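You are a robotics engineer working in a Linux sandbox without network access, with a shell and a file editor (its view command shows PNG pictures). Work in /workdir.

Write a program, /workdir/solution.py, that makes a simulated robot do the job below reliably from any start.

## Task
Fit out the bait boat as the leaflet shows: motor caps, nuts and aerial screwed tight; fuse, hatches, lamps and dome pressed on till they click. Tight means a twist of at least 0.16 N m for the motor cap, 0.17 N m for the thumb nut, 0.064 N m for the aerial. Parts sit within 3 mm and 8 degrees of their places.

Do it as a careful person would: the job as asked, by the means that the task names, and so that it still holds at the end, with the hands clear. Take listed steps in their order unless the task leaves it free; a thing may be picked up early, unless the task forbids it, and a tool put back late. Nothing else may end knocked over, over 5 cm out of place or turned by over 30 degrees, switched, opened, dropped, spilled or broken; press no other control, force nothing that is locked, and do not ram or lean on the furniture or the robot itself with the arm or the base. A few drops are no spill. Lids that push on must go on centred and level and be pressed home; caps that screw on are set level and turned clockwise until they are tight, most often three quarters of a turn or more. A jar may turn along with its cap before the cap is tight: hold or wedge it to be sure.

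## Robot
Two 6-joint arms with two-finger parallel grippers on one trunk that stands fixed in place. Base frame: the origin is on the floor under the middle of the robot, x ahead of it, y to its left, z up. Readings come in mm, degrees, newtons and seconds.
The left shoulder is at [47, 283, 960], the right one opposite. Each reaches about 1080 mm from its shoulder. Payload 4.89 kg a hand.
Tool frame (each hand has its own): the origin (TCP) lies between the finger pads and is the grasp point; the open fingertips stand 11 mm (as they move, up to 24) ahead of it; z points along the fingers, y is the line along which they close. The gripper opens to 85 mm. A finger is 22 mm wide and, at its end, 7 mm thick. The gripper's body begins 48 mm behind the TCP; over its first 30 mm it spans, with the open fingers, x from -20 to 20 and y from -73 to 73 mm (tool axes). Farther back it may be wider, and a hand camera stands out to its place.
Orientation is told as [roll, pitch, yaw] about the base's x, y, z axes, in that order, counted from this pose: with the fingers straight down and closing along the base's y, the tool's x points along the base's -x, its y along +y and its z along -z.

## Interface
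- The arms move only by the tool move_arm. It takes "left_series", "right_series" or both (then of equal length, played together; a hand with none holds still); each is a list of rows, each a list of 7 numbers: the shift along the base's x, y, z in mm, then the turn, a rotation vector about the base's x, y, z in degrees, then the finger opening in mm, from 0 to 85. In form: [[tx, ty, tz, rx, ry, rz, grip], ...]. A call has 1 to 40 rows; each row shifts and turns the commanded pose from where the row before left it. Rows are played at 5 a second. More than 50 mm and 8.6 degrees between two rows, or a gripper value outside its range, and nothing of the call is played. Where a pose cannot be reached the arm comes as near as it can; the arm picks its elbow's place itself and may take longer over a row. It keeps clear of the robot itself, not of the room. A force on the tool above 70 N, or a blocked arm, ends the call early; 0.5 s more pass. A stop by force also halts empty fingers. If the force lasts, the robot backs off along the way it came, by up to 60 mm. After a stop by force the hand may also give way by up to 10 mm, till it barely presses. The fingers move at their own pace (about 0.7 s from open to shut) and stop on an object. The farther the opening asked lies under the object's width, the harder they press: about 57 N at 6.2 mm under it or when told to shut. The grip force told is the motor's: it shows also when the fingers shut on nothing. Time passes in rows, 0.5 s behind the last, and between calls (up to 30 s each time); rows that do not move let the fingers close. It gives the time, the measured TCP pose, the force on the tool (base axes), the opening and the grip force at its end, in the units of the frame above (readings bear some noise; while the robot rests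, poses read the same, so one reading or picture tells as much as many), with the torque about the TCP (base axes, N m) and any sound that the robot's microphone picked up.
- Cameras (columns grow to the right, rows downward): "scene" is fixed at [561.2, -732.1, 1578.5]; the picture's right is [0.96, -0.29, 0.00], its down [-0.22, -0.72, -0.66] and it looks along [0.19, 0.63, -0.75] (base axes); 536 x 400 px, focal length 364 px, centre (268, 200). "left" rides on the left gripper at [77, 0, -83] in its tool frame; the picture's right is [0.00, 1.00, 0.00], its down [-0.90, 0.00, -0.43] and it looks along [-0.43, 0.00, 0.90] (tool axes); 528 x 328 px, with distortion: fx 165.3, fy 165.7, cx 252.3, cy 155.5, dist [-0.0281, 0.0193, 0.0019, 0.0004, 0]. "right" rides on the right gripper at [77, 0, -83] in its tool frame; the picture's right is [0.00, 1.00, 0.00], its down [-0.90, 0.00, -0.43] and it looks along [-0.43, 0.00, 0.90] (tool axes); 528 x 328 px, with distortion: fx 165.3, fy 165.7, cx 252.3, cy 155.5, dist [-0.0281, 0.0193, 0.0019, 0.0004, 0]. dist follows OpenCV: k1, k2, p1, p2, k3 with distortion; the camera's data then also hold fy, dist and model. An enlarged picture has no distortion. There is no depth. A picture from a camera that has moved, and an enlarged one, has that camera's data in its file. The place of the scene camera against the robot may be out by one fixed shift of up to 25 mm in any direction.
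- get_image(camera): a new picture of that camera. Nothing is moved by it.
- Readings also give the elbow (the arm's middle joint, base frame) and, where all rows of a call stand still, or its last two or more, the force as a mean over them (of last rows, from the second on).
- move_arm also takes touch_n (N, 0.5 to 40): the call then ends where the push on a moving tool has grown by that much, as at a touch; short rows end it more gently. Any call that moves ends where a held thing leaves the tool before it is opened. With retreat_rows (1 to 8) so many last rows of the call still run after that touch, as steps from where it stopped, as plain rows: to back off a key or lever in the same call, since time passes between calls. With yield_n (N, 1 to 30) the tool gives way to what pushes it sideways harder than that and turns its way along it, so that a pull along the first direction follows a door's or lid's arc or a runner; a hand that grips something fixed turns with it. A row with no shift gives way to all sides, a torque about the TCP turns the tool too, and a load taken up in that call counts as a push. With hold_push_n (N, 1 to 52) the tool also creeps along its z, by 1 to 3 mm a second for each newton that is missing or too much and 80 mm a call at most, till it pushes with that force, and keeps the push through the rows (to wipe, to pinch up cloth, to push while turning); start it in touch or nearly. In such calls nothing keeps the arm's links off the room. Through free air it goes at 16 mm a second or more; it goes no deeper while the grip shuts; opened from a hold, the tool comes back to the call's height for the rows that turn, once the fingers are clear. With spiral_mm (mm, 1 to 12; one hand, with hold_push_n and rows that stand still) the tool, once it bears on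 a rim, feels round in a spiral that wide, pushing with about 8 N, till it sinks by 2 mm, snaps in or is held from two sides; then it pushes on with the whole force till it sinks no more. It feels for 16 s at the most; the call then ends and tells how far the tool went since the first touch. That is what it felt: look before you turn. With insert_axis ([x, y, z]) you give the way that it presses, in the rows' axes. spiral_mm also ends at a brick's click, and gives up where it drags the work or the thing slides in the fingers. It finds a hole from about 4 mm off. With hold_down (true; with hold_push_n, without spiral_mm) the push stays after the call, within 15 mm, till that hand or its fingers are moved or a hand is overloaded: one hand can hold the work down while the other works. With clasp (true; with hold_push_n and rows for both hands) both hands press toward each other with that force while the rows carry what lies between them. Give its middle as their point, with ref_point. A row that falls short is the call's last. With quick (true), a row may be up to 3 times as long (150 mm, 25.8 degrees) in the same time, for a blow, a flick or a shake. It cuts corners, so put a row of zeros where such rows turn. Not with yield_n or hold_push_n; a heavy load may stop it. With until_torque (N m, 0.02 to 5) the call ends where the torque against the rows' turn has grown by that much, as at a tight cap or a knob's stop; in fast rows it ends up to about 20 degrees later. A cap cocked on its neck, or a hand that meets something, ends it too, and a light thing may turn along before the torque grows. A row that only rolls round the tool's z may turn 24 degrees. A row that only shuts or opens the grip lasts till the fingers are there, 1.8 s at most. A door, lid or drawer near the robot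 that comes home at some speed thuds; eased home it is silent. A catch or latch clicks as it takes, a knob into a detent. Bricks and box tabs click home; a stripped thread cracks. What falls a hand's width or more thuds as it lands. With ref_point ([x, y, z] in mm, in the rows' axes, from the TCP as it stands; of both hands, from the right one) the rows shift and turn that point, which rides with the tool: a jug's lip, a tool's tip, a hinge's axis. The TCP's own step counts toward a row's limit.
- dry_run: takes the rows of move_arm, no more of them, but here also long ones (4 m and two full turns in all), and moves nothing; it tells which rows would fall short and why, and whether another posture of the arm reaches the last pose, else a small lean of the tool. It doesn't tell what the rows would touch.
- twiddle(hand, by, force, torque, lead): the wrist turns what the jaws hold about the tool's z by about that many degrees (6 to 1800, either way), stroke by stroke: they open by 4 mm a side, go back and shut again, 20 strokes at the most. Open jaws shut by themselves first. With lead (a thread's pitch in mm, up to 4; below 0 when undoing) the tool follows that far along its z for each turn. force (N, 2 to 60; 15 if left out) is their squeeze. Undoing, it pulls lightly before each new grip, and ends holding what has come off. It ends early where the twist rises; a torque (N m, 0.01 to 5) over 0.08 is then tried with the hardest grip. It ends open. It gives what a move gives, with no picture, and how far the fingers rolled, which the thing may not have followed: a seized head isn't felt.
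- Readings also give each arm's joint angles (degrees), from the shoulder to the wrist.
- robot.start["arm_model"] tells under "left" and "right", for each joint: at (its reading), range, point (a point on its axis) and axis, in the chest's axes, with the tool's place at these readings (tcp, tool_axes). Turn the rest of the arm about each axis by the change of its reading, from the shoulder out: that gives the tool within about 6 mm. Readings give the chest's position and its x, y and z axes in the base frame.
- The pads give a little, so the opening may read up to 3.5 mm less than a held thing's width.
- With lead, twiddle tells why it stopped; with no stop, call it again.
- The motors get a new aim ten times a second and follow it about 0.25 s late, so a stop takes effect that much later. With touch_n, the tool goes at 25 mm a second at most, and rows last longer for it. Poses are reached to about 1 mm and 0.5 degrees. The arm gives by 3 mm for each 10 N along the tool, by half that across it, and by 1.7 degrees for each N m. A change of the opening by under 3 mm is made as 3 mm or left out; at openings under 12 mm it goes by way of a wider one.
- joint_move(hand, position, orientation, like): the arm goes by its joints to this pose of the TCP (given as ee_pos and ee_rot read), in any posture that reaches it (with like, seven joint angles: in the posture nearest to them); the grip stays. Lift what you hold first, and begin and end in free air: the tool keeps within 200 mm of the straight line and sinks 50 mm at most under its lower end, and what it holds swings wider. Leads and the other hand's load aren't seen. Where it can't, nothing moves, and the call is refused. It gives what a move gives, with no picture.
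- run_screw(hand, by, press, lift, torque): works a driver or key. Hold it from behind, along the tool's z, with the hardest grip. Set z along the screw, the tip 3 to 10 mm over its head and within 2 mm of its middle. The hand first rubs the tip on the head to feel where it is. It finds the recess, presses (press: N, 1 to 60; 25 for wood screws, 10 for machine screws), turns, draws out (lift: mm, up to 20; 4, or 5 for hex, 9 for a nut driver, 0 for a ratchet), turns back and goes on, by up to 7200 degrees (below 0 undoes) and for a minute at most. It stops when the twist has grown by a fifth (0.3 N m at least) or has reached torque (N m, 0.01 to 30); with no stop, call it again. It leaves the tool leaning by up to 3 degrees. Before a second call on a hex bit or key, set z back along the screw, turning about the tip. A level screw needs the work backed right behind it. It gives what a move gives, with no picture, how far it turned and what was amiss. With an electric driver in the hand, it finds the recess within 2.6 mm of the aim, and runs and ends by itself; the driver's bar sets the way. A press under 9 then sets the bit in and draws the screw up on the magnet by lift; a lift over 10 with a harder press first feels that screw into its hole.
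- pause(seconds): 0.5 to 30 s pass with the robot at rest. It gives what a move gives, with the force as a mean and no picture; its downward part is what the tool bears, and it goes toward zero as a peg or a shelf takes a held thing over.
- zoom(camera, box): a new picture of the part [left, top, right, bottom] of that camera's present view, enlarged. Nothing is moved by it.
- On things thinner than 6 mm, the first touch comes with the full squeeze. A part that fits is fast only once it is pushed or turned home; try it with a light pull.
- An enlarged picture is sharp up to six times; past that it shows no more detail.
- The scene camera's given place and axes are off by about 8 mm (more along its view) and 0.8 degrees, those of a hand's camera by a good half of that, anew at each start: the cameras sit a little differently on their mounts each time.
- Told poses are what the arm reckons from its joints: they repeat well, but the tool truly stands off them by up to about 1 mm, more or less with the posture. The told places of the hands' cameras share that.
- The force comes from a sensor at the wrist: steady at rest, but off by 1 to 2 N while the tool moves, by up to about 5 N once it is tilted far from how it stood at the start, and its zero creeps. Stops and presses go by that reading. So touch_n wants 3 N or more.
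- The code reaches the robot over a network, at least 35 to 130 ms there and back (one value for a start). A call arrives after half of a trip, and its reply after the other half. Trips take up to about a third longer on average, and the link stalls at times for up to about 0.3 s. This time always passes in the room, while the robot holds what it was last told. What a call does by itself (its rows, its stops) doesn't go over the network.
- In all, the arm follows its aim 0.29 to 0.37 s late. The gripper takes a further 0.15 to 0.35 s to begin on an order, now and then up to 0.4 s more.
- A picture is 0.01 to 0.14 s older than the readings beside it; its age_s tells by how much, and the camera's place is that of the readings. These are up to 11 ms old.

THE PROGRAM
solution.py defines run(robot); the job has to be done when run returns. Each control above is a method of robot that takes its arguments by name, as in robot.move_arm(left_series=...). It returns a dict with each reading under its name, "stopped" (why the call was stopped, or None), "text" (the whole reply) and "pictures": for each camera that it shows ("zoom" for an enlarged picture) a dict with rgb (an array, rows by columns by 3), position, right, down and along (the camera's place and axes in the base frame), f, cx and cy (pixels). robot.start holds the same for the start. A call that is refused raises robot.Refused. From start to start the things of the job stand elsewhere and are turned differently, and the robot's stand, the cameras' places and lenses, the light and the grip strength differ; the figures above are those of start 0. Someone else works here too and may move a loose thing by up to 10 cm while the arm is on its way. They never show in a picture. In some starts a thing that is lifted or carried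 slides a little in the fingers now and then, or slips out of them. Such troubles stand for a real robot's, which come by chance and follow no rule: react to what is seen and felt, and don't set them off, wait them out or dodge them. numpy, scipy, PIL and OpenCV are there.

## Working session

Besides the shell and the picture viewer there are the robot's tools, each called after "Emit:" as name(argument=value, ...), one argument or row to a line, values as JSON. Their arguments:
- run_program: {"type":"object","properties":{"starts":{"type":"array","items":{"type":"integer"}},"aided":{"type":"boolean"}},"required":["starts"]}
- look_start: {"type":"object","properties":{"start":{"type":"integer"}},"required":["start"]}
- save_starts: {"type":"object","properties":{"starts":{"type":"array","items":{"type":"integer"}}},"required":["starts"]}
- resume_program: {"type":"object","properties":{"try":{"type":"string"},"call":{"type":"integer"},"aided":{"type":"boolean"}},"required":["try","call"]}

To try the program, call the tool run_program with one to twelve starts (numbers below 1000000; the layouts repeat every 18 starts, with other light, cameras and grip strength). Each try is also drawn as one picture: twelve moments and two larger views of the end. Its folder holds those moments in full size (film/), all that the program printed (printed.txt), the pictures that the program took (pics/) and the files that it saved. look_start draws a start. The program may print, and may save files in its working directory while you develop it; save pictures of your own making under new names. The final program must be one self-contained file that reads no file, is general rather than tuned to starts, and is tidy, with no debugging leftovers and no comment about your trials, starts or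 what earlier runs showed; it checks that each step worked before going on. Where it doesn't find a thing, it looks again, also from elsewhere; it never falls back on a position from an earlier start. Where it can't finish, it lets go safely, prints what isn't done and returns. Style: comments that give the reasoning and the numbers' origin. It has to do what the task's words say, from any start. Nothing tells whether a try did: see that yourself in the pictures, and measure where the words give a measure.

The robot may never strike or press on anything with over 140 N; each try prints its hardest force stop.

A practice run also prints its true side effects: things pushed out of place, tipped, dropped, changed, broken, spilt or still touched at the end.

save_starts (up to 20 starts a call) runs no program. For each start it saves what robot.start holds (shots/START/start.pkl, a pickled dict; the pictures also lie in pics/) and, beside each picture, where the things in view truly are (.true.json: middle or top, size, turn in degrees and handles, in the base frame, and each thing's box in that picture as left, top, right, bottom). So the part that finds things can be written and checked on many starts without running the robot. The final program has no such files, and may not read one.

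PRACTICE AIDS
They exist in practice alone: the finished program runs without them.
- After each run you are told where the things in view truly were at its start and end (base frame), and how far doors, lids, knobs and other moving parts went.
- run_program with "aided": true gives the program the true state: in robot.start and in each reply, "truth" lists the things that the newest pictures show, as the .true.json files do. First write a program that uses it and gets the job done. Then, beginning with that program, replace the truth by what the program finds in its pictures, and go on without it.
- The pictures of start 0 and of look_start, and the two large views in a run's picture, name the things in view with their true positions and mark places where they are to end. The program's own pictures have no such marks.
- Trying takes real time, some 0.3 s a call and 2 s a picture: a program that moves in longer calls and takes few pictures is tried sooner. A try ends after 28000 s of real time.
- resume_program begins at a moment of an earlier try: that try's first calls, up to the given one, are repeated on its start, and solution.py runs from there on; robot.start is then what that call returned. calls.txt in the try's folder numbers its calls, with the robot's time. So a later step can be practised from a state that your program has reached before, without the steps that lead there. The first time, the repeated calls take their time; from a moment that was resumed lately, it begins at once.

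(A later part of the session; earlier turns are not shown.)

View /workdir/v/a.png

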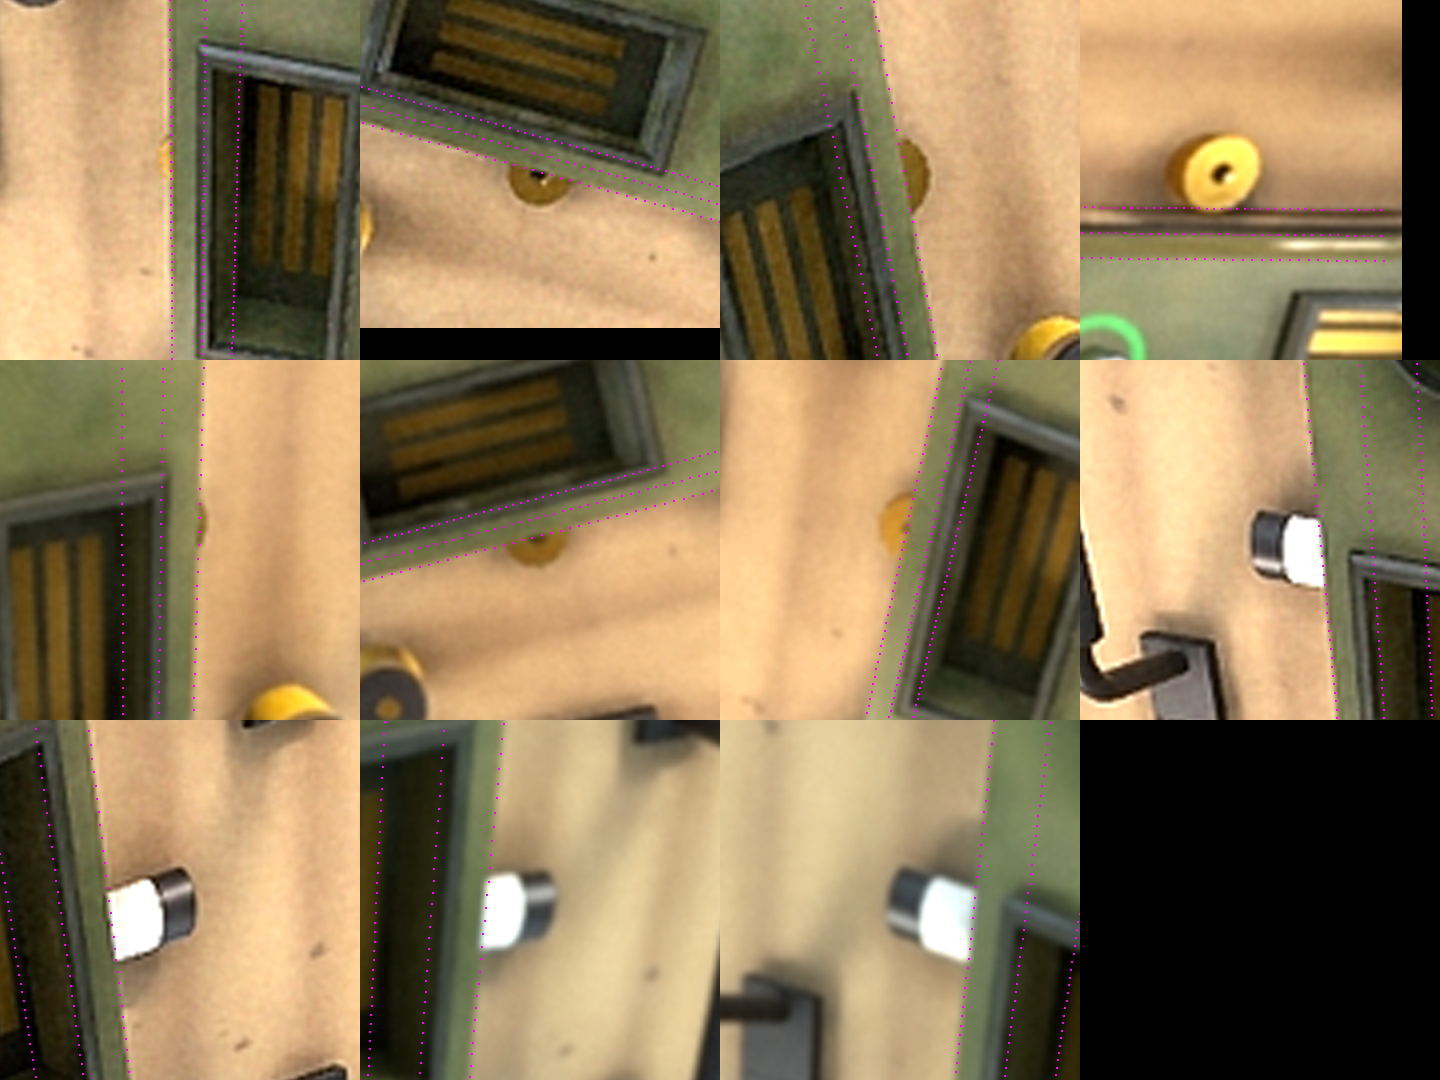

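```bash
cd /workdir && ls && wc -l src/*.py && cat src/a_geom.py src/b_fit.py
```

```text
__pycache__
base0.py
cal1.pkl
cal10.pkl
cal2.pkl
cal3.pkl
col10.pkl
dev.py
ex.py
found10.pkl
kin.py
mont.py
pics
runs
shots
solution.py
src
start0
t1.py
t10.py
t11.py
t12.py
t13.py
t14.py
t15.py
t2.py
t3.py
t4.py
t5.py
t6.py
t7.py
t8.py
t9.py
v
  140 src/a_geom.py
  184 src/b_fit.py
  204 src/c_things.py
  257 src/d_find.py
  265 src/e_plan.py
  139 src/f_hand.py
 1189 total
import collections
import functools
import itertools

import cv2
import numpy as np
from scipy.spatial import ConvexHull
from scipy.spatial.transform import Rotation

# ----------------------------------------------------------------------------------------------
# Poses and arm geometry.  A pose is a 4 x 4 matrix; lengths are mm, angles degrees.
# ----------------------------------------------------------------------------------------------
UP = np.array([0.0, 0.0, 1.0])
SIDE = {"left": 1, "right": -1}


def pose(at=(0, 0, 0), turn=(0, 0, 0)):
    """The pose with this origin and this rotation vector."""
    T = np.eye(4)
    T[:3, :3] = cv2.Rodrigues(np.radians(np.asarray(turn, float)))[0]
    T[:3, 3] = at
    return T


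def rx(a):
    return pose(turn=(a, 0, 0))


def ry(a):
    return pose(turn=(0, a, 0))


def rz(a):
    return pose(turn=(0, 0, a))


def inv(T):
    out = np.eye(4)
    out[:3, :3] = T[:3, :3].T
    out[:3, 3] = -T[:3, :3].T @ T[:3, 3]
    return out


def apply(T, points):
    return np.asarray(points, float) @ T[:3, :3].T + T[:3, 3]


def carried(poses, points):
    """The points at each of the poses: (poses, points, 3)."""
    return points @ poses[:, :3, :3].transpose(0, 2, 1) + poses[:, None, :3, 3]


def first(items):
    return items[0]


def shifted(T, by):
    return pose(by) @ T


def unit(v):
    return np.asarray(v, float) / np.linalg.norm(v)


def turn_between(A, B):
    """The rotation vector, in base axes, that takes A's axes to B's."""
    return np.degrees(Rotation.from_matrix(B[:3, :3] @ A[:3, :3].T).as_rotvec())


def lean(axis):
    """How far a unit vector is off the vertical."""
    return np.degrees(np.arccos(np.clip(axis[2], -1, 1)))


def heading(v):
    return np.degrees(np.arctan2(v[1], v[0]))


FINGERS_DOWN = ry(180)  # the tool's axes at roll = pitch = yaw = 0


def fingertip(opening):
    """How far the fingertips stand ahead of the TCP: they swing on links 57 mm long."""
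    return np.sqrt(57 ** 2 - (opening / 2 - 5.6) ** 2) - 32.0


class Posture:
    """Where an arm's joints are for tool poses (n, 4, 4), with the elbow up.

    The lengths are those of the arm model: a vertical first axis at (60, +-420, 960), links of
    425 and 392.2, then offsets of 133.3 sideways, 99.7 across the wrist and 242 to the TCP.
    """

    def __init__(self, hand, tools):
        side = SIDE[hand]
        foot = np.array([60, 420 * side, 960])
        along = tools[:, :3, 2]
        wrist = tools[:, :3, 3] - 242 * along - foot
        radius = np.maximum(np.hypot(wrist[:, 0], wrist[:, 1]), 134)
        swing = np.arctan2(wrist[:, 1], wrist[:, 0]) + side * np.arcsin(133.3 / radius)
        self.outward = np.c_[np.cos(swing), np.sin(swing), 0 * swing]
        sideways = np.cross(UP, self.outward)
        across = np.cross(along, sideways)
        bend = np.maximum(np.linalg.norm(across, axis=1), 1e-6)
        across = across / bend[:, None]
        forearm_end = wrist - 99.7 * across + side * 133.3 * sideways
        stretch = np.linalg.norm(forearm_end, axis=1)
        self.spare = 425 + 392.2 - stretch
        x = tools[:, :3, 0]
        self.roll = np.degrees(np.arctan2(-(x * np.cross(across, along)).sum(1), -(x * across).sum(1)))
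        self.joints = foot + np.stack([wrist, wrist - 99.7 * across, forearm_end - side * 66 * sideways,
                                       forearm_end, forearm_end - 90 * self.outward], 1)
        # Not folded against the trunk, not near the wrist's singular pose, not at the roll's stop (175).
        self.easy = (stretch > 250) & (wrist[:, 0] > 170) & (bend > 0.4) & (np.abs(self.roll) < 170)

    def reaches(self, spare=3.0):
        return self.easy & (self.spare >= spare)


def blend(hand, A, B, steps):
    """Poses from A to B: the TCP goes straight and the wrist rolls evenly, never past its stop."""
    t = np.arange(1, steps + 1)[:, None] / steps
    z = A[:3, 2] * (1 - t) + B[:3, 2] * t
    z /= np.linalg.norm(z, axis=1)[:, None]
    y = np.cross(z, [-1, 0, 0])
    y /= np.linalg.norm(y, axis=1)[:, None]
    poses = np.tile(np.eye(4), (steps, 1, 1))
    poses[:, :3] = np.stack([np.cross(y, z), y, z, A[:3, 3] * (1 - t) + B[:3, 3] * t], 2)
    first, last = Posture(hand, np.array([A, B])).roll
    missing = first + (last - first) * t[:, 0] - Posture(hand, poses).roll
    return poses @ np.array([rz(-a) for a in missing])


def drawn_in(hand, poses, spare=4.0):
    """The poses, each shifted level toward the shoulder as far as the arm's length demands."""
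    poses = poses.copy()
    for _ in range(4):
        posture = Posture(hand, poses)
        poses[:, :3, 3] -= posture.outward * np.maximum(spare - posture.spare, 0)[:, None]
    return poses


# ----------------------------------------------------------------------------------------------
# Shapes.  Every thing is a list of convex solids, whose outlines can be laid over a picture.
# ----------------------------------------------------------------------------------------------
class Solid:
    def __init__(self, points, colour=None, outline=True, hollow=False):
        self.points = np.asarray(points, float)
        self.colour = colour
        self.outline = outline
        self.hollow = hollow
        self.flat = np.linalg.svd(self.points - self.points.mean(0))[1][2] < 1e-6
        if not self.flat:
            self.planes = np.unique(ConvexHull(self.points).equations.round(5), axis=0)

    def hides(self, eye, points):
        """Which points are hidden from the eye by this solid, shrunk by 0.4 mm to spare its skin."""
        if self.flat or self.hollow:
            return np.zeros(len(points), bool)
        depth = points @ self.planes[:, :3].T + self.planes[:, 3] + 0.4
        rate = (eye - points) @ self.planes[:, :3].T
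        t = -depth / np.where(np.abs(rate) < 1e-9, 1e-9, rate)
        enter = np.where(rate < 0, t, 0).max(1)
        leave = np.where(rate >= 0, t, 1).min(1)
        return np.maximum(enter, 0) < np.minimum(leave, 1)


def lathe(profile, colour=None, at=(0, 0), sides=36, **more):
    """A body turned about z from (radius, z) pairs; a single pair gives a flat disc."""
    a = np.arange(sides) * 2 * np.pi / sides
    rings = [np.c_[at[0] + r * np.cos(a), at[1] + r * np.sin(a), np.full(sides, z)]
             for r, z in profile]
    return Solid(np.vstack(rings), colour, **more)


def block(length, width, low, high, colour=None, at=(0, 0), rounding=0.0, **more):
    """A box with its edges rounded; with low == high, a flat rectangle."""
    ball = [unit(d) for d in itertools.product((0, 1), repeat=3) if any(d)] if rounding else [np.zeros(3)]
    half = np.array([length, width, high - low]) / 2 - rounding
    points = [np.array(s) * (half + rounding * d)
              for s in itertools.product((-1, 1), repeat=3) for d in ball]
    return Solid(np.unique(points, axis=0) + [at[0], at[1], (low + high) / 2], colour, **more)


def skin(solids, spacing):
    """Points on the solids' surfaces, about that far apart."""
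    bodies = [solid.points for solid in solids if not solid.flat]
    points = list(bodies)
    for body in bodies:
        for corners in body[ConvexHull(body).simplices]:
            n = int(2 * np.linalg.norm(corners - np.roll(corners, 1, 0), axis=1).max() / spacing) + 1
            i, j = np.triu_indices(n + 1)
            points.append(np.c_[i, j - i, n - j] @ corners / n)
    points = np.vstack(points)
    return points[np.unique(np.round(points / spacing), axis=0, return_index=True)[1]]


class View:
    """One picture with the pose of its camera (x right, y down, z along)."""

    def __init__(self, rgb, camera, f, centre):
        self.rgb, self.camera, self.f, self.centre = rgb, camera, f, centre
        self.size = np.array(rgb.shape[1::-1])
        self.in_the_way = []  # (solids, pose in the camera's frame) of the fingers and their load

    @property
    def eye(self):
        return self.camera[:3, 3]

    def pixels(self, in_camera):
        return self.centre + self.f * in_camera[..., :2] / np.maximum(in_camera[..., 2:], 1.0)

    def project(self, points):
        return self.pixels(apply(inv(self.camera), points))

    def inside(self, pixels, margin=0):
        return ((pixels >= margin) & (pixels <= self.size - 1 - margin)).all(-1)

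    def on_level(self, pixels, z):
        """Where the rays through these pixels meet the level z."""
        pixels = np.asarray(pixels, float)
        rays = np.concatenate([(pixels - self.centre) / self.f, np.ones_like(pixels[..., :1])], -1)
        rays = rays @ self.camera[:3, :3].T
        return self.camera[:3, 3] + rays * (z - self.camera[2, 3]) / np.minimum(rays[..., 2:], -1e-3)


def outline(view, solids, in_camera, screens=(), spacing=4.0):
    """Points on the visible outlines of the solids, with their outward normals in the picture.

    in_camera is the pose of the solids in the camera's frame; screens are (solids, pose in the
    camera's frame) of other things that may stand in the way.
    """
    points, normals, owners = [np.zeros((0, 3))], [np.zeros((0, 2))], [np.zeros(0, int)]
    for i, solid in enumerate(solids):
        seen = apply(in_camera, solid.points)
        if not solid.outline or seen[:, 2].min() < 5:
            continue
        uv = view.pixels(seen)
        ring = cv2.convexHull(uv.astype(np.float32), returnPoints=False)[:, 0]
        step = uv[np.roll(ring, -1)] - uv[ring]
        length = np.maximum(np.linalg.norm(step, axis=1), 1e-9)
        ends = np.cumsum(length)
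        along = np.arange(spacing / 2, ends[-1], max(spacing, ends[-1] / 400))
        k = np.searchsorted(ends, along)
        share = (1 - (ends[k] - along) / length[k])[:, None]
        points.append(solid.points[ring[k]] * (1 - share) + solid.points[np.roll(ring, -1)[k]] * share)
        normals.append(step[k][:, ::-1] * [1, -1] / length[k][:, None])
        owners.append(np.full(len(k), i))
    points, normals, owners = map(np.concatenate, (points, normals, owners))
    keep = view.inside(view.pixels(apply(in_camera, points)), 3)
    for group, where in [(solids, in_camera), *screens]:
        eye = inv(where)[:3, 3]
        local = apply(inv(where) @ in_camera, points)
        for solid in group:
            keep[keep] = ~solid.hides(eye, local[keep])
    return points[keep], normals[keep], owners[keep]


def edge_profiles(view, pixels, normals, reach):
    """The contrast across the outline at each point, every half pixel out to +-reach pixels.

    Changes of hue count double, since shadows change only the brightness; the contrast is taken
    relative to the local brightness, so that edges in the shade count as well.
    """
    offsets = np.arange(-2 * reach - 2, 2 * reach + 3) / 2
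    tangents = normals[:, ::-1] * [1, -1]
    strip = 0
    for aside in (-1.3, 0, 1.3):
        at = (pixels + aside * tangents)[:, None] + offsets[None, :, None] * normals[:, None]
        strip = strip + cv2.remap(view.rgb, at.astype(np.float32), None, cv2.INTER_LINEAR,
                                  borderMode=cv2.BORDER_REPLICATE) / 3
    change = strip[:, 4:] - strip[:, :-4]
    grey = change.mean(2, keepdims=True)
    contrast = np.sqrt(grey[..., 0] ** 2 + 4 * ((change - grey) ** 2).sum(2))
    return offsets[2:-2], contrast / np.sqrt(strip.mean((1, 2)) + 15)[:, None] / 10


def nearest_edges(view, pixels, normals, reach):
    """For each point: how far out along its normal the best edge lies, and how clear it is."""
    offsets, contrast = edge_profiles(view, pixels, normals, reach)
    middle = contrast[:, 1:-1]
    peaks = (middle >= contrast[:, :-2]) & (middle > contrast[:, 2:])
    worth = peaks * np.sqrt(middle) * np.exp(-0.5 * (offsets[1:-1] / (0.7 * reach)) ** 2)
    k, rows = worth.argmax(1) + 1, np.arange(len(pixels))
    a, b, c = contrast[rows, k - 1], contrast[rows, k], contrast[rows, k + 1]
    fine = np.clip(0.5 * (a - c) / np.minimum(a - 2 * b + c, -1e-6), -0.5, 0.5)
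    return offsets[k] + fine / 2, np.clip((b - 0.04) / 0.12, 0, 1) * peaks.any(1)


def fit(scene, start, spread, reaches=(8, 5, 3, 2, 2)):
    """Adjust numbers till model outlines lie on the pictures' edges (robust Gauss-Newton).

    scene(x) gives a list of (view, solids, pose in the camera's frame, screens); spread is how
    far each number may be off its start.  Returns the numbers, their uncertainty, and the share
    of the outline that lies within a pixel and a half of a clear edge.
    """
    start, spread = np.array(start, float), np.array(spread, float)
    x, sigma, share = start.copy(), spread.copy(), 0.0
    for reach in reaches:
        nudged = [scene(x + 0.01 * e) for e in np.eye(len(x))]
        slopes, gaps, clear = [], [], []
        for i, (view, solids, in_camera, screens) in enumerate(scene(x)):
            points, normals, _ = outline(view, solids, in_camera, screens)
            if len(points) == 0:
                continue
            pixels = view.pixels(apply(in_camera, points))
            gap, weight = nearest_edges(view, pixels, normals, reach)
            moved = [view.pixels(apply(other[i][2], points)) - pixels for other in nudged]
            slopes.append(np.array([(m * normals).sum(1) / 0.01 for m in moved]).T)
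            gaps.append(gap)
            clear.append(weight)
        if not slopes:
            break
        slopes, gaps, clear = map(np.concatenate, (slopes, gaps, clear))
        step = np.zeros(len(x))
        for width in np.geomspace(1.2 * reach, max(0.3 * reach, 0.8), 6):
            # Neighbouring points share their errors, so each counts as good to 2 pixels only.
            weight = clear / (1 + ((gaps - slopes @ step) / width) ** 2) ** 2 / 2.0 ** 2
            normal = (slopes.T * weight) @ slopes + np.diag(spread ** -2)
            step = np.linalg.solve(normal, (slopes.T * weight) @ gaps - (x - start) / spread ** 2)
        x = x + step
        sigma = np.sqrt(np.diag(np.linalg.inv(normal)))
        share = float(np.mean(clear * (np.abs(gaps - slopes @ step) < 1.5)))
    return x, sigma, share
```

```bash
cd /workdir && cat src/c_things.py
```

```text
# ----------------------------------------------------------------------------------------------
# The kit.  Sizes were measured by laying these outlines over close pictures.  A part's frame has
# z up when it is fitted; the hull's lies on the deck over the hopper well, x to the bow, y to port.
# ----------------------------------------------------------------------------------------------
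UPRIGHT, ON_END, ON_SIDE, UPSIDE_DOWN = np.eye(4), ry(90), rx(90), rx(180)
ANY_FACE = (UPRIGHT, ON_SIDE, ON_END, UPSIDE_DOWN)
ANY_END = (UPRIGHT, ON_END, UPSIDE_DOWN)


class Kind:
    """A kind of thing.

    rests:   the ways in which it can lie on a level top, the way it is laid out first
    pinches: (axis, middle, size) of each box whose faces across that axis the pads can take
    floor:   the lowest level, in its frame, that the pads may reach when it is fitted
    clicks, tight: whether it is pressed on, or the twist (N m) to which it is screwed
    """

    def __init__(self, name, colour, solids, count=1, rests=(UPRIGHT,), pinches=(), floor=0.0,
                 is_round=False, clicks=False, tight=None):
        self.name, self.colour, self.solids, self.count = name, colour, solids, count
        self.rests, self.pinches, self.floor = rests, pinches, floor
        self.is_round, self.clicks, self.tight = is_round, clicks, tight
        self.points = np.vstack([solid.points for solid in solids])
        self.size = np.ptp(self.points, axis=0)
        self.middle = self.points.min(0) + self.size / 2
        self.skin = skin(solids, max(6.0, self.size.max() / 25))
        self.spins = np.array([rz(a) for a in range(0, 360, 15 if is_round else 180)])  # all look alike

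    def resting(self, rest, at, level, turn=0.0):
        """Its pose when it lies in that way on that level, with its middle over the point at."""
        T = rz(turn) @ rest
        return shifted(T, [*(at[:2] - apply(T, self.middle)[:2]), level - apply(T, self.points)[:, 2].min()])

    def turns(self, rest):
        """The turns about the vertical that look different when it lies in that way."""
        upright = abs(rest[2, 2]) > 0.9
        if upright and self.is_round:
            return [0]
        step = np.clip(700 / self.size.max(), 4, 18)  # its ends move by 6 mm
        return np.arange(0, 180 if upright else 360, step)


class Thing:
    def __init__(self, kind, where):
        self.kind, self.pose = kind, where
        self.seat = None  # its pose on the hull, once it is there

    @property
    def middle(self):
        return apply(self.pose, self.kind.middle)


def flats(size, axes):
    return [("xyz".index(axis), (0, 0, size[2] / 2), size) for axis in axes]


def waist(diameter, low, high):
    """A cylinder touches the pads along a line; a strip of 6 mm stands for it."""
    return [(1, (0, 0, (low + high) / 2), (6, diameter, high - low))]


def ring(outer, inner, z, colour, ground, at=(0, 0)):
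    return [lathe([(outer, z)], colour, at), lathe([(inner, z + 0.01)], ground, at)]


def moved(T, solid):
    return Solid(apply(T, solid.points), solid.colour, solid.outline)


def lamp(colour):
    solids = [lathe([(10.75, 0), (10.75, 10.8)], "black"),
              lathe([(10.5, 10.8), (10.5, 21.9), (8, 26.7), (2, 29)], colour)]
    return Kind(colour + " lamp", colour, solids, 1, (ON_END, UPRIGHT), waist(21.3, 0, 22), 2.5,
                is_round=True, clicks=True)


def handle_end(side):
    return [block(56, 24, 0, 8, "black", at=(86 * side, 0)), lathe([(3.6, 8.01)], None, (102 * side, 0)),
            lathe([(4.7, 8), (4.7, 53)], "black", (65 * side, 0)),
            Solid([(side * (x + dx), y, z + dz) for x, z in ((65, 52), (40, 66)) for y in (-4, 4)
                   for dx, dz in ((3, 3.6), (-3, -3.6))], "black", outline=False)]


MOTOR = Kind("motor", "yellow",
             [lathe([(14, 0), (14, 14)]), lathe([(14, 14), (14, 40)], "yellow"),
              lathe([(14, 40), (14, 49)], outline=False), lathe([(14, 49), (14, 54), (13, 55)], "black"),
              lathe([(4, 55.1)], "brass")],
             2, ANY_END, waist(28, 0, 54), 43, is_round=True)
CAP = Kind("motor cap", "black", [lathe([(22.65, 0), (22.65, 27.5), (21.6, 28.5)], "black")],
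           2, ANY_END, waist(45.3, 0, 27.5), 8, is_round=True, tight=0.16)
BATTERY = Kind("battery", "blue", [block(85, 34, 0, 52, "blue", rounding=2.8), block(60, 18, 52.1, 52.1, "white")],
               2, ANY_FACE, flats((85, 34, 52), "yz"), 39)
HATCH = Kind("battery hatch", "black", [block(106, 54, 0, 25, "black", rounding=3.8)],
             2, ANY_FACE, flats((106, 54, 25), "yz"), 5, clicks=True)
FUSE = Kind("fuse", "orange", [block(9, 29, 0, 19.5, "orange", rounding=0.7),
                               *(block(2, 8, -11.8, 0, at=(0, y)) for y in (-6.8, 6.8))],
            1, (ON_END, ON_SIDE, UPSIDE_DOWN), flats((9, 29, 19.5), "xy"), 5.2, clicks=True)
RECEIVER = Kind("receiver", "grey", [block(26, 34, 0, 32, "grey", rounding=1)],
                1, ANY_FACE, flats((26, 34, 32), "xyz"), 16)
BOW_HATCH = Kind("bow hatch", "olive", [block(72, 56, 0, 26, "olive", rounding=3.5)],
                 1, ANY_FACE, flats((72, 56, 26), "xyz"), 5, clicks=True)
HOPPER = Kind("hopper", "grey", [block(96, 52, 0, 56, "grey", rounding=2, hollow=True), block(91, 47, 56.1, 56.1)],
              1, ANY_FACE, flats((96, 52, 56), "yz"), 36)
HANDLE = Kind("handle", "black", [*handle_end(1), *handle_end(-1),
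                                  moved(pose((0, 0, 66), (0, 90, 0)), lathe([(9, -40), (9, 40)], "black"))],
              1, (UPRIGHT, rx(87)), [(1, (0, 0, 66), (80, 18, 6))], 54)
NUT = Kind("thumb nut", "brass", [lathe([(12.2, 0), (12.2, 11)], "brass"), lathe([(3.4, 11.01)])],
           2, (UPRIGHT, ON_END), waist(24.4, 0, 11), 2.5, is_round=True, tight=0.17)
LAMPS = {colour: lamp(colour) for colour in ("white", "green", "red")}
AERIAL = Kind("aerial", "black",
              [lathe([(8.5, 0), (8.5, 12)], "brass"), lathe([(9, 12), (9, 25), (3.9, 29)], "black"),
               lathe([(3.9, 29), (3.9, 112)], "black"), lathe([(4.3, 112), (4.3, 121)], "black")],
              1, (UPRIGHT, ry(92.5)), waist(7.8, 30, 112), 50, is_round=True, tight=0.064)
DOME = Kind("dome", "cream", [lathe([(18.75, 0), (18.75, 13), (15, 18.7), (8, 20.5)], "cream")],
            1, ANY_END, waist(37.5, 0, 13), 2.5, is_round=True, clicks=True)
BLOCK = Kind("block", "pine", [block(90, 50, 0, 16, "pine", rounding=0.5)])
# Large things first: once found, they can't be taken for smaller ones of the same colour.
KIT = [HANDLE, HATCH, HOPPER, BATTERY, BLOCK, AERIAL, BOW_HATCH, CAP, DOME, MOTOR, RECEIVER, FUSE,
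       *LAMPS.values(), NUT]

DECK_HEIGHT = 92.0
DECK_EDGE = [(x, y * side) for side in (1, -1) for x, y in
             [(-190, 95), (-187, 102), (-180, 105), (125, 105), (175, 85.7), (215, 51.8), (241, 7)]]
LAMP_POSTS = {"white": (-168, 0), "green": (100, -74), "red": (100, 74)}


def hull_solids():
    body = [(x * wide, y * wide ** 2, z) for x, y in DECK_EDGE for wide, z in ((1, -0.1), (1.025, -40), (0.95, -85))]
    solids = [Solid(body, "olive", outline=False), Solid([(x, y, 0) for x, y in DECK_EDGE], "olive"),
              block(98, 54, 0.01, 0.01), block(65, 49, 0, 3.9, at=(165, 0), hollow=True),
              block(27.5, 35.6, 0.01, 0.01, at=(152.1, 0)),
              lathe([(8.9, 0), (8.9, 6.8), (8, 7.8)], "black", (-165, -74)),
              lathe([(2.8, 0), (2.8, 8.6), (2, 9.6)], "brass", (-168, 74)),
              block(36, 226, -92, -70, at=(-118, 0), outline=False)]  # the cradle
    for colour, at in LAMP_POSTS.items():
        solids += ring(14.6, 11.3, 0.01, colour, "olive", at) + [lathe([(6, 0), (6, 8.2), (4.8, 9.7)], None, at)]
    for side in (1, -1):
        solids += [lathe([(10.65, 0), (10.65, 11), (10, 12)], "black", (102 * side, 0)),
                   lathe([(2.9, 12), (2.9, 30.5), (1.9, 32)], None, (102 * side, 0)),
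                   lathe([(18.55, 0), (18.55, 8.1), (17.5, 9.1)], "black", (-110, 66 * side)),
                   block(99, 47, 0, 3.8, "black", (0, 73 * side)),
                   block(4.4, 32, 0.01, 0.01, "orange", (184 + 3.9 * side, 0)),
                   moved(pose((-185, 50 * side, -58), (0, -90, 0)), lathe([(13.4, 0), (13.4, 21)], outline=False))]
    return solids


HULL = Kind("hull", "olive", hull_solids())
# The leaflet is an A3 sheet on a stand that leans back by 30 degrees; its origin is under its front edge.
LEAFLET = Kind("leaflet", "white",
               [Solid([(x, y, z) for y in (-212, 212) for x, z in ((0, 0), (151, 262))], "white"),
                Solid([(x, y, z) for y in (-214, 214) for x, z in ((1, 0), (152, 262), (240, 0))], outline=False)])

# The leaflet's steps in their order: each part and where its origin ends, in the hull's frame.
STEPS = [(MOTOR, (-110, 66, -31)), (MOTOR, (-110, -66, -31)), (CAP, (-110, 66, 0)), (CAP, (-110, -66, 0)),
         (BATTERY, (0, 73, -32.5)), (BATTERY, (0, -73, -32.5)), (HATCH, (0, 73, 0)), (HATCH, (0, -73, 0)),
         (FUSE, (184, 0, 0)), (RECEIVER, (152.1, 0, -8.5)), (BOW_HATCH, (165, 0, 0)), (HOPPER, (0, 0, -18.5)),
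         (HANDLE, (0, 0, 12)), (NUT, (-102, 0, 20)), (NUT, (102, 0, 20)),
         *((LAMPS[colour], (*at, 0)) for colour, at in LAMP_POSTS.items()),
         (AERIAL, (-168, 74, 0)), (DOME, (-165, -74, 0))]


# ----------------------------------------------------------------------------------------------
# The gripper, in the tool's frame.
# ----------------------------------------------------------------------------------------------
CAMERA_IN_TOOL = pose((77, 0, -84)) @ ry(-25.45) @ rz(90)  # as told; the true mount is measured


@functools.lru_cache(None)
def fingers_as_seen(opening):
    """The pads as they look, a little shorter and rounder than they feel, and what is behind them."""
    tip, inner, r = fingertip(opening) - 1.65, opening / 2, 4.86
    edge = [(s * (10.94 - r + r * np.cos(a)), tip - r + r * np.sin(a))
            for s in (-1, 1) for a in np.radians([0, 22, 45, 68, 90])] + [(-10.94, tip - 37.4), (10.94, tip - 37.4)]
    solids = []
    for s in (-1, 1):
        solids += [Solid([(x, s * (inner + y), z) for x, z in edge for y in (0, 6.6)]),
                   Solid([(10.95, s * (inner + y), tip - z) for y in (1.5, 6.6) for z in (r, 37.4)]),
                   block(18, 7, tip - 42, tip - 5, at=(0, s * (inner + 10)), outline=False)]
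    return solids + links(opening)


def links(opening):
    """The knuckles and the links from them to the palm."""
    tip, inner = fingertip(opening), opening / 2
    inside = [(13, -77), (6, -70), (inner + 3, tip - 42), (inner + 15, tip - 42)]
    outside = [(inner + 10, tip - 41), (inner + 32, tip - 41), (inner + 32, tip - 55), (69, -64), (69, -90), (30, -90)]
    return [Solid([(x, s * y, z) for x in (-half, half) for y, z in shape], outline=False)
            for s in (-1, 1) for half, shape in ((19.5, inside), (14.5, outside))]


@functools.lru_cache(None)
def hand_points(opening):
    """Points on the fingers, close together, and on the rest of the hand, for finding what it would meet."""
    tip, inner = fingertip(opening), opening / 2
    fingers = [solid for s in (-1, 1) for solid in (block(22, 7, tip - 38, tip, at=(0, s * (inner + 3.5))),
                                                    block(18, 7, tip - 42, tip - 5, at=(0, s * (inner + 10))))]
    rest = [block(40, 70, -95, -63), lathe([(38, -92), (40, -170)], sides=16),
            block(35, 26, -116, -83, at=(81.5, 0)), block(40, 26, -130, -110, at=(50, 0)),  # camera and bracket
            block(22, 26, -120, -83, at=(-44, 0))]
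    close, coarse = skin(fingers + links(opening), 7), skin(rest + links(opening), 11)
    return close[close[:, 2] > tip - 52], coarse[coarse[:, 2] < tip - 56]
```

```bash
cd /workdir && cat src/d_find.py
```

```text
# ----------------------------------------------------------------------------------------------
# Finding things by colour and silhouette.
# ----------------------------------------------------------------------------------------------
# Light and colour cast differ, so colours are told against the bench's wood in the same picture:
# the logarithms of brightness, of red over green and of blue over green, each with its spread.
COLOURS = {
    "wood": [((0, 0, 0), (0.16, 0.035, 0.05)), ((-0.45, 0, 0), (0.3, 0.04, 0.06))],  # lit, shaded
    "olive": [((-0.3, -0.2, -0.07), (0.35, 0.045, 0.1))],
    "black": [((-0.8, -0.16, 0.2), (0.42, 0.06, 0.09))],
    "grey": [((-0.05, -0.15, 0.24), (0.33, 0.05, 0.06))],
    "white": [((0.62, -0.17, 0.23), (0.2, 0.035, 0.05))],
    "cream": [((0.47, -0.11, 0.1), (0.22, 0.035, 0.05))],
    "pine": [((0.38, -0.02, 0), (0.14, 0.035, 0.05))],
    "brass": [((-0.4, 0.1, -0.55), (0.4, 0.07, 0.17)), ((0.4, 0.03, -0.35), (0.25, 0.08, 0.2))],  # dull, in glare
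    "yellow": [((-0.4, 0.04, -0.87), (0.33, 0.06, 0.28))],
    "orange": [((-0.13, 0.46, -0.7), (0.25, 0.1, 0.25)), ((0.45, 0.2, -0.05), (0.25, 0.1, 0.15))],
    "red": [((-0.4, 0.95, 0.12), (0.3, 0.27, 0.12))],
    "green": [((-0.4, -1.05, -0.5), (0.3, 0.28, 0.16))],
    "blue": [((-0.4, -0.48, 0.76), (0.37, 0.14, 0.13))],
}
COLOUR_NAMES = list(COLOURS)


def colour_values(rgb):
    r, g, b = np.moveaxis(np.log(rgb + 10), -1, 0)  # the 10 tames the grain of dark pixels
    return np.stack([(r + g + b) / 3, r - g, b - g], -1)


def wood_colour(rgb):
    """The colour values of the brown pixels, or None if they are too few to be the bench."""
    red, green, blue = np.moveaxis(rgb, -1, 0)
    brown = (red > 1.08 * green) & (red > 1.4 * blue) & (red < 2.4 * blue)
    return np.median(colour_values(rgb[brown]), 0) if brown.mean() > 0.2 else None


def paint(view, solids, T, canvas, values, corner=(0, 0)):
    """Fill the solids' silhouettes with these values, the higher over the lower."""
    in_camera = inv(view.camera) @ T
    for i in np.argsort([apply(T, solid.points)[:, 2].max() for solid in solids], kind="stable"):
        seen = apply(in_camera, solids[i].points)
        seen = seen[seen[:, 2] > 20]
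        if len(seen) > 2:
            shape = cv2.convexHull(np.round((view.pixels(seen) - corner) * 8).astype(np.int32))
            cv2.fillConvexPoly(canvas, shape, values[i], shift=3)


class Plan(View):
    """A picture redrawn as if its camera looked straight down, with cell mm to a pixel at a level.

    For each colour it holds evidence from -1 to 1, which is 0 where the picture shows nothing.
    """

    def __init__(self, view, middle, reach, level, cell):
        steps = np.arange(-reach, reach, cell)
        x, y = np.meshgrid(middle[0] + steps, middle[1] - steps)
        seen = apply(inv(view.camera), np.stack([x, y, np.full_like(x, level)], -1))
        pixels = view.pixels(seen).astype(np.float32)
        blur = 0.4 * cell * view.f / np.linalg.norm(view.eye - [*middle[:2], level])
        rgb = cv2.remap(cv2.GaussianBlur(view.rgb, (0, 0), blur), pixels, None, cv2.INTER_LINEAR)
        centre = np.array([view.eye[0] - x[0, 0], y[0, 0] - view.eye[1]]) / cell
        super().__init__(rgb, pose(view.eye) @ rx(180), (view.eye[2] - level) / cell, centre)
        self.cell = cell
        free = np.ones(view.rgb.shape[:2], np.float32)
        for solids, in_camera in view.in_the_way:
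            paint(view, solids, view.camera @ in_camera, free, [0] * len(solids))
        self.known = cv2.remap(free, pixels, None, cv2.INTER_NEAREST) * (seen[..., 2] > 20)
        values = colour_values(rgb) - view.wood
        likely = np.array([sum(np.exp(-0.5 * (((values - mean) / spread) ** 2).sum(-1)) for mean, spread in shades)
                           for shades in COLOURS.values()])
        rival = np.array([likely[1:].max(0)] + [likely[0]] * (len(likely) - 1))  # wood against all, all against wood
        self.colours = (2 * likely / (likely + rival + 0.02) - 1).astype(np.float32)

    def blank(self, solids, T):
        """Take what these solids cover as explained."""
        paint(self, solids, T, self.known, [0] * len(solids))

    def evidence(self, colour, window=np.s_[:, :]):
        return self.colours[COLOUR_NAMES.index(colour)][window] * self.known[window]

    def shows(self, kind, T):
        """The share of the thing at T that lies in the picture, with nothing known in the way."""
        pixels = self.project(apply(T, kind.skin))
        column, row = np.clip(pixels, 0, self.size - 1).astype(int).T
        return float(np.mean(self.known[row, column] * self.inside(pixels)))

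    def guesses(self, kind, rests, level, ground):
        """The best pose of the kind, with its score, at each of the largest patches of its colour."""
        blur = np.median(kind.size) / 4 / self.cell
        patches = cv2.GaussianBlur(np.maximum(self.evidence(kind.colour), 0), (0, 0), blur)
        # The floor beside the bench is grey and the grass green: a patch counts only with ground near it.
        on_ground = cv2.erode((self.evidence(ground) > 0).astype(np.uint8), np.ones((3, 3)))
        patches *= cv2.distanceTransform(1 - on_ground, cv2.DIST_L2, 3) * self.cell < 12 + np.median(kind.size) / 2
        found = []
        for _ in range(2 * kind.count + 4):
            row, column = np.unravel_index(patches.argmax(), patches.shape)
            if patches[row, column] < 0.06:
                break
            cv2.circle(patches, (int(column), int(row)), int(0.5 * kind.size.max() / self.cell + 2 * blur), 0, -1)
            at = self.on_level((column, row), level + kind.size.min() / 2)
            found += [max((self.match(kind, kind.resting(rest, at, level, turn), ground, 8 + 0.45 * kind.size.max())
                           for turn in kind.turns(rest)), key=first) for rest in rests]
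        return found

    def match(self, kind, T, ground, slack=0):
        """How well (1 at best) the thing shows at T, shifted by up to slack mm; and the best pose.

        Its silhouette should have its colours and not the ground's, and a halo round it the ground's.
        """
        pixels = np.clip(self.project(apply(T, kind.points)), -self.size, 2 * self.size)
        corner = np.floor(pixels.min(0)).astype(int) - 5
        width, height = np.ceil(pixels.max(0)).astype(int) + 6 - corner
        n = int(slack / self.cell)
        low, high = corner - n, corner + [width, height] + n
        (x0, y0), (x1, y1) = np.clip(low, 0, self.size), np.clip(high, 0, self.size)
        labels = np.zeros((height, width), np.uint8)
        names = list(dict.fromkeys(solid.colour for solid in kind.solids))
        paint(self, kind.solids, T, labels, [1 + names.index(solid.colour) for solid in kind.solids], corner)
        if x1 <= x0 or y1 <= y0 or not labels.any():
            return 0.0, T
        body = (labels > 0).astype(np.float32)
        halo = cv2.dilate(body, np.ones((7, 7))) - cv2.dilate(body, np.ones((3, 3)))
        coloured = {name: (labels == k + 1).astype(np.float32) for k, name in enumerate(names) if name}
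        area = sum(part.sum() for part in coloured.values()) + 1e-6
        weights = {name: 0.4 * part / area for name, part in coloured.items()}
        weights[ground] = weights.get(ground, 0) + 0.35 * halo / (halo.sum() + 1e-6) - 0.25 * body / body.sum()
        score = 0
        for name, weight in weights.items():
            seen = np.zeros((high - low)[::-1], np.float32)
            seen[y0 - low[1]:y1 - low[1], x0 - low[0]:x1 - low[0]] = self.evidence(name, np.s_[y0:y1, x0:x1])
            score = score + cv2.matchTemplate(seen, weight.astype(np.float32), cv2.TM_CCORR)
        row, column = np.unravel_index(score.argmax(), score.shape)
        scale = (self.eye[2] - apply(T, kind.middle)[2]) / self.f
        return float(score.max()), shifted(T, [scale * (column - n), scale * (n - row), 0])


def support(plans, kind, T, ground):
    """The thing's score at T over all the plans that show some of it."""
    showing = [(plan, share) for plan in plans if (share := plan.shows(kind, T)) > 0.3]
    return sum(plan.match(kind, T, ground, 3)[0] for plan, _ in showing) / max(1, sum(share for _, share in showing))


def guess_hull(view, middle, level):
    """The hull's rough pose, with its score."""
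    plan = Plan(view, middle, 550, level, 5)
    return max((plan.match(HULL, pose((*middle[:2], level), (0, 0, turn)), "wood", 300)
                for turn in range(0, 360, 5)), key=first)


def guess_leaflet(views, hull, level):
    """The pose behind the hull at which the sheet is bright in the views, and the bench round it is not."""
    across, up = (g.ravel() for g in np.meshgrid(np.linspace(-200, 200, 11), (12, 60, 150, 250)))
    sheet = apply(ry(30), np.c_[0 * up, across, up])
    beside = apply(ry(30), [(0, y, z) for y in (-227, 227) for z in (15, 40, 70, 100, 150, 200)])
    points = np.vstack([sheet, beside, [(-15, y, 0) for y in np.linspace(-200, 200, 22)]])
    signs = np.where(np.arange(len(points)) < len(sheet), 1, -1)
    poses = np.array([pose((hull[0, 3] + x, hull[1, 3] + y, level), (0, 0, turn))
                      for x in range(130, 480, 10) for y in range(-300, 301, 15) for turn in range(-30, 31, 3)])
    spots = carried(poses, points)
    score = 0
    for view in views:
        values = colour_values(view.rgb) - view.wood
        paper = ((values[..., 0] > 0.2) & (values[..., 2] > 0.12)).astype(np.float32)
        paper = cv2.morphologyEx(paper, cv2.MORPH_CLOSE, np.ones((15, 15))) * 2 - 1
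        pixels = view.project(spots)
        column, row = np.moveaxis(np.clip(pixels, 0, view.size - 1).astype(int), -1, 0)
        score = score + (paper[row, column] * view.inside(pixels)) @ signs
    return poses[score.argmax()]


def nudged(T, about, x):
    """T, turned about a point by the rotation vector x[3:] and shifted by x[:3], in base axes."""
    return pose(about + x[:3], x[3:]) @ pose(-about) @ T


class Bench:
    """What is known to lie on the bench and on the hull."""

    def __init__(self, hull):
        self.hull = Thing(HULL, hull)
        self.things = [self.hull]
        self.level = hull[2, 3] - DECK_HEIGHT
        self.extent = np.zeros((0, 2))  # points on which things have stood

    def loose(self, kind):
        return [thing for thing in self.things if thing.kind is kind and thing.seat is None]

    def missing(self, kind):
        return kind.count - sum(thing.kind is kind for thing in self.things)

    def move_hull(self, T):
        self.hull.pose = T
        for thing in self.things:
            if thing.seat is not None:
                thing.pose = T @ thing.seat

    def settle(self, views, kind, T, spread=(4, 4, 0, 0, 0, 8), reaches=(8, 5, 3, 2, 2), itself=None):
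        """Lay the kind's outline on the views' edges.  Returns its pose and the share that lies on them."""
        middle = apply(T, kind.middle)
        near = [thing for thing in self.things if thing is not itself
                and np.linalg.norm(thing.middle - middle) < 80 + (thing.kind.size.max() + kind.size.max()) / 2]
        views = [view for view in views if view.inside(view.project(apply(T, kind.skin))).any()]
        screens = [view.in_the_way + [(thing.kind.solids, inv(view.camera) @ thing.pose) for thing in near]
                   for view in views]
        x, _, share = fit(lambda x: [(view, kind.solids, inv(view.camera) @ nudged(T, middle, x), hiding)
                                     for view, hiding in zip(views, screens)],
                          np.zeros(6), np.maximum(spread, 1e-3), reaches)
        return nudged(T, middle, x), share

    def plans(self, views, level, but=()):
        plans = [Plan(view, view.on_level(view.size / 2, level), 1.2 * (view.eye[2] - level), level + 12,
                      np.clip((view.eye[2] - level) / 165, 1.2, 2.5)) for view in views]
        for plan, thing in itertools.product(plans, self.things):
            if thing not in but:
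                plan.blank(thing.kind.solids, thing.pose)
        return plans

    def find(self, views, plans, kind, rests, level, ground):
        """Add as many of the kind as are missing and show in the views."""
        guesses = sorted((guess for plan in plans for guess in plan.guesses(kind, rests, level, ground)),
                         key=first, reverse=True)
        tried = []
        for score, T in guesses[:8 * kind.count + 4 * len(rests)]:
            if score > 0.15 and not any(np.abs(T - other)[:3, 3].max() < 5 and T[2, :3] @ other[2, :3] > 0.9
                                        for other, _ in tried):
                tried.append(self.settle(views, kind, T))
        while self.missing(kind) > 0:
            rated = [(support(plans, kind, T, ground) * share ** 2, share, T) for T, share in tried if share > 0.6]
            if not rated or max(rated, key=first)[0] < 0.1:
                break
            note("found", kind.name, sorted((round(a, 2), round(b, 2)) for a, b, _ in rated)[::-1][:3])  #D
            thing = Thing(kind, max(rated, key=first)[2])
            self.things.append(thing)
            tried = [(T, share) for T, share in tried if np.linalg.norm(apply(T, kind.middle) - thing.middle) > 20]
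            for plan in plans:
                plan.blank(kind.solids, thing.pose)

    def find_aerial_on_block(self, views):
        """It stands 25 mm from the middle of the block, toward either end."""
        for stand in self.loose(BLOCK):
            T, share = max((self.settle(views, AERIAL, stand.pose @ pose((x, 0, 16)), (3, 3, 0, 0, 0, 0))
                            for x in (-25, 25)), key=lambda found: found[1])
            note("aerial on block", round(share, 2))  #D
            if share > 0.55:
                self.things.append(Thing(AERIAL, T))

    def search(self, views, fallen):
        """Look through the views for all that is missing; what has fallen may lie any way, or on the deck."""
        plans = self.plans(views, self.level)
        for kind in KIT:
            if kind is AERIAL and self.missing(kind):
                self.find_aerial_on_block(views)
            if self.missing(kind):
                self.find(views, plans, kind, kind.rests if fallen else kind.rests[:1], self.level, "wood")
        points = np.vstack([apply(thing.pose, thing.kind.points) for thing in self.things])
        self.extent = np.vstack([self.extent, points[points[:, 2] < self.level + 10, :2]])
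```

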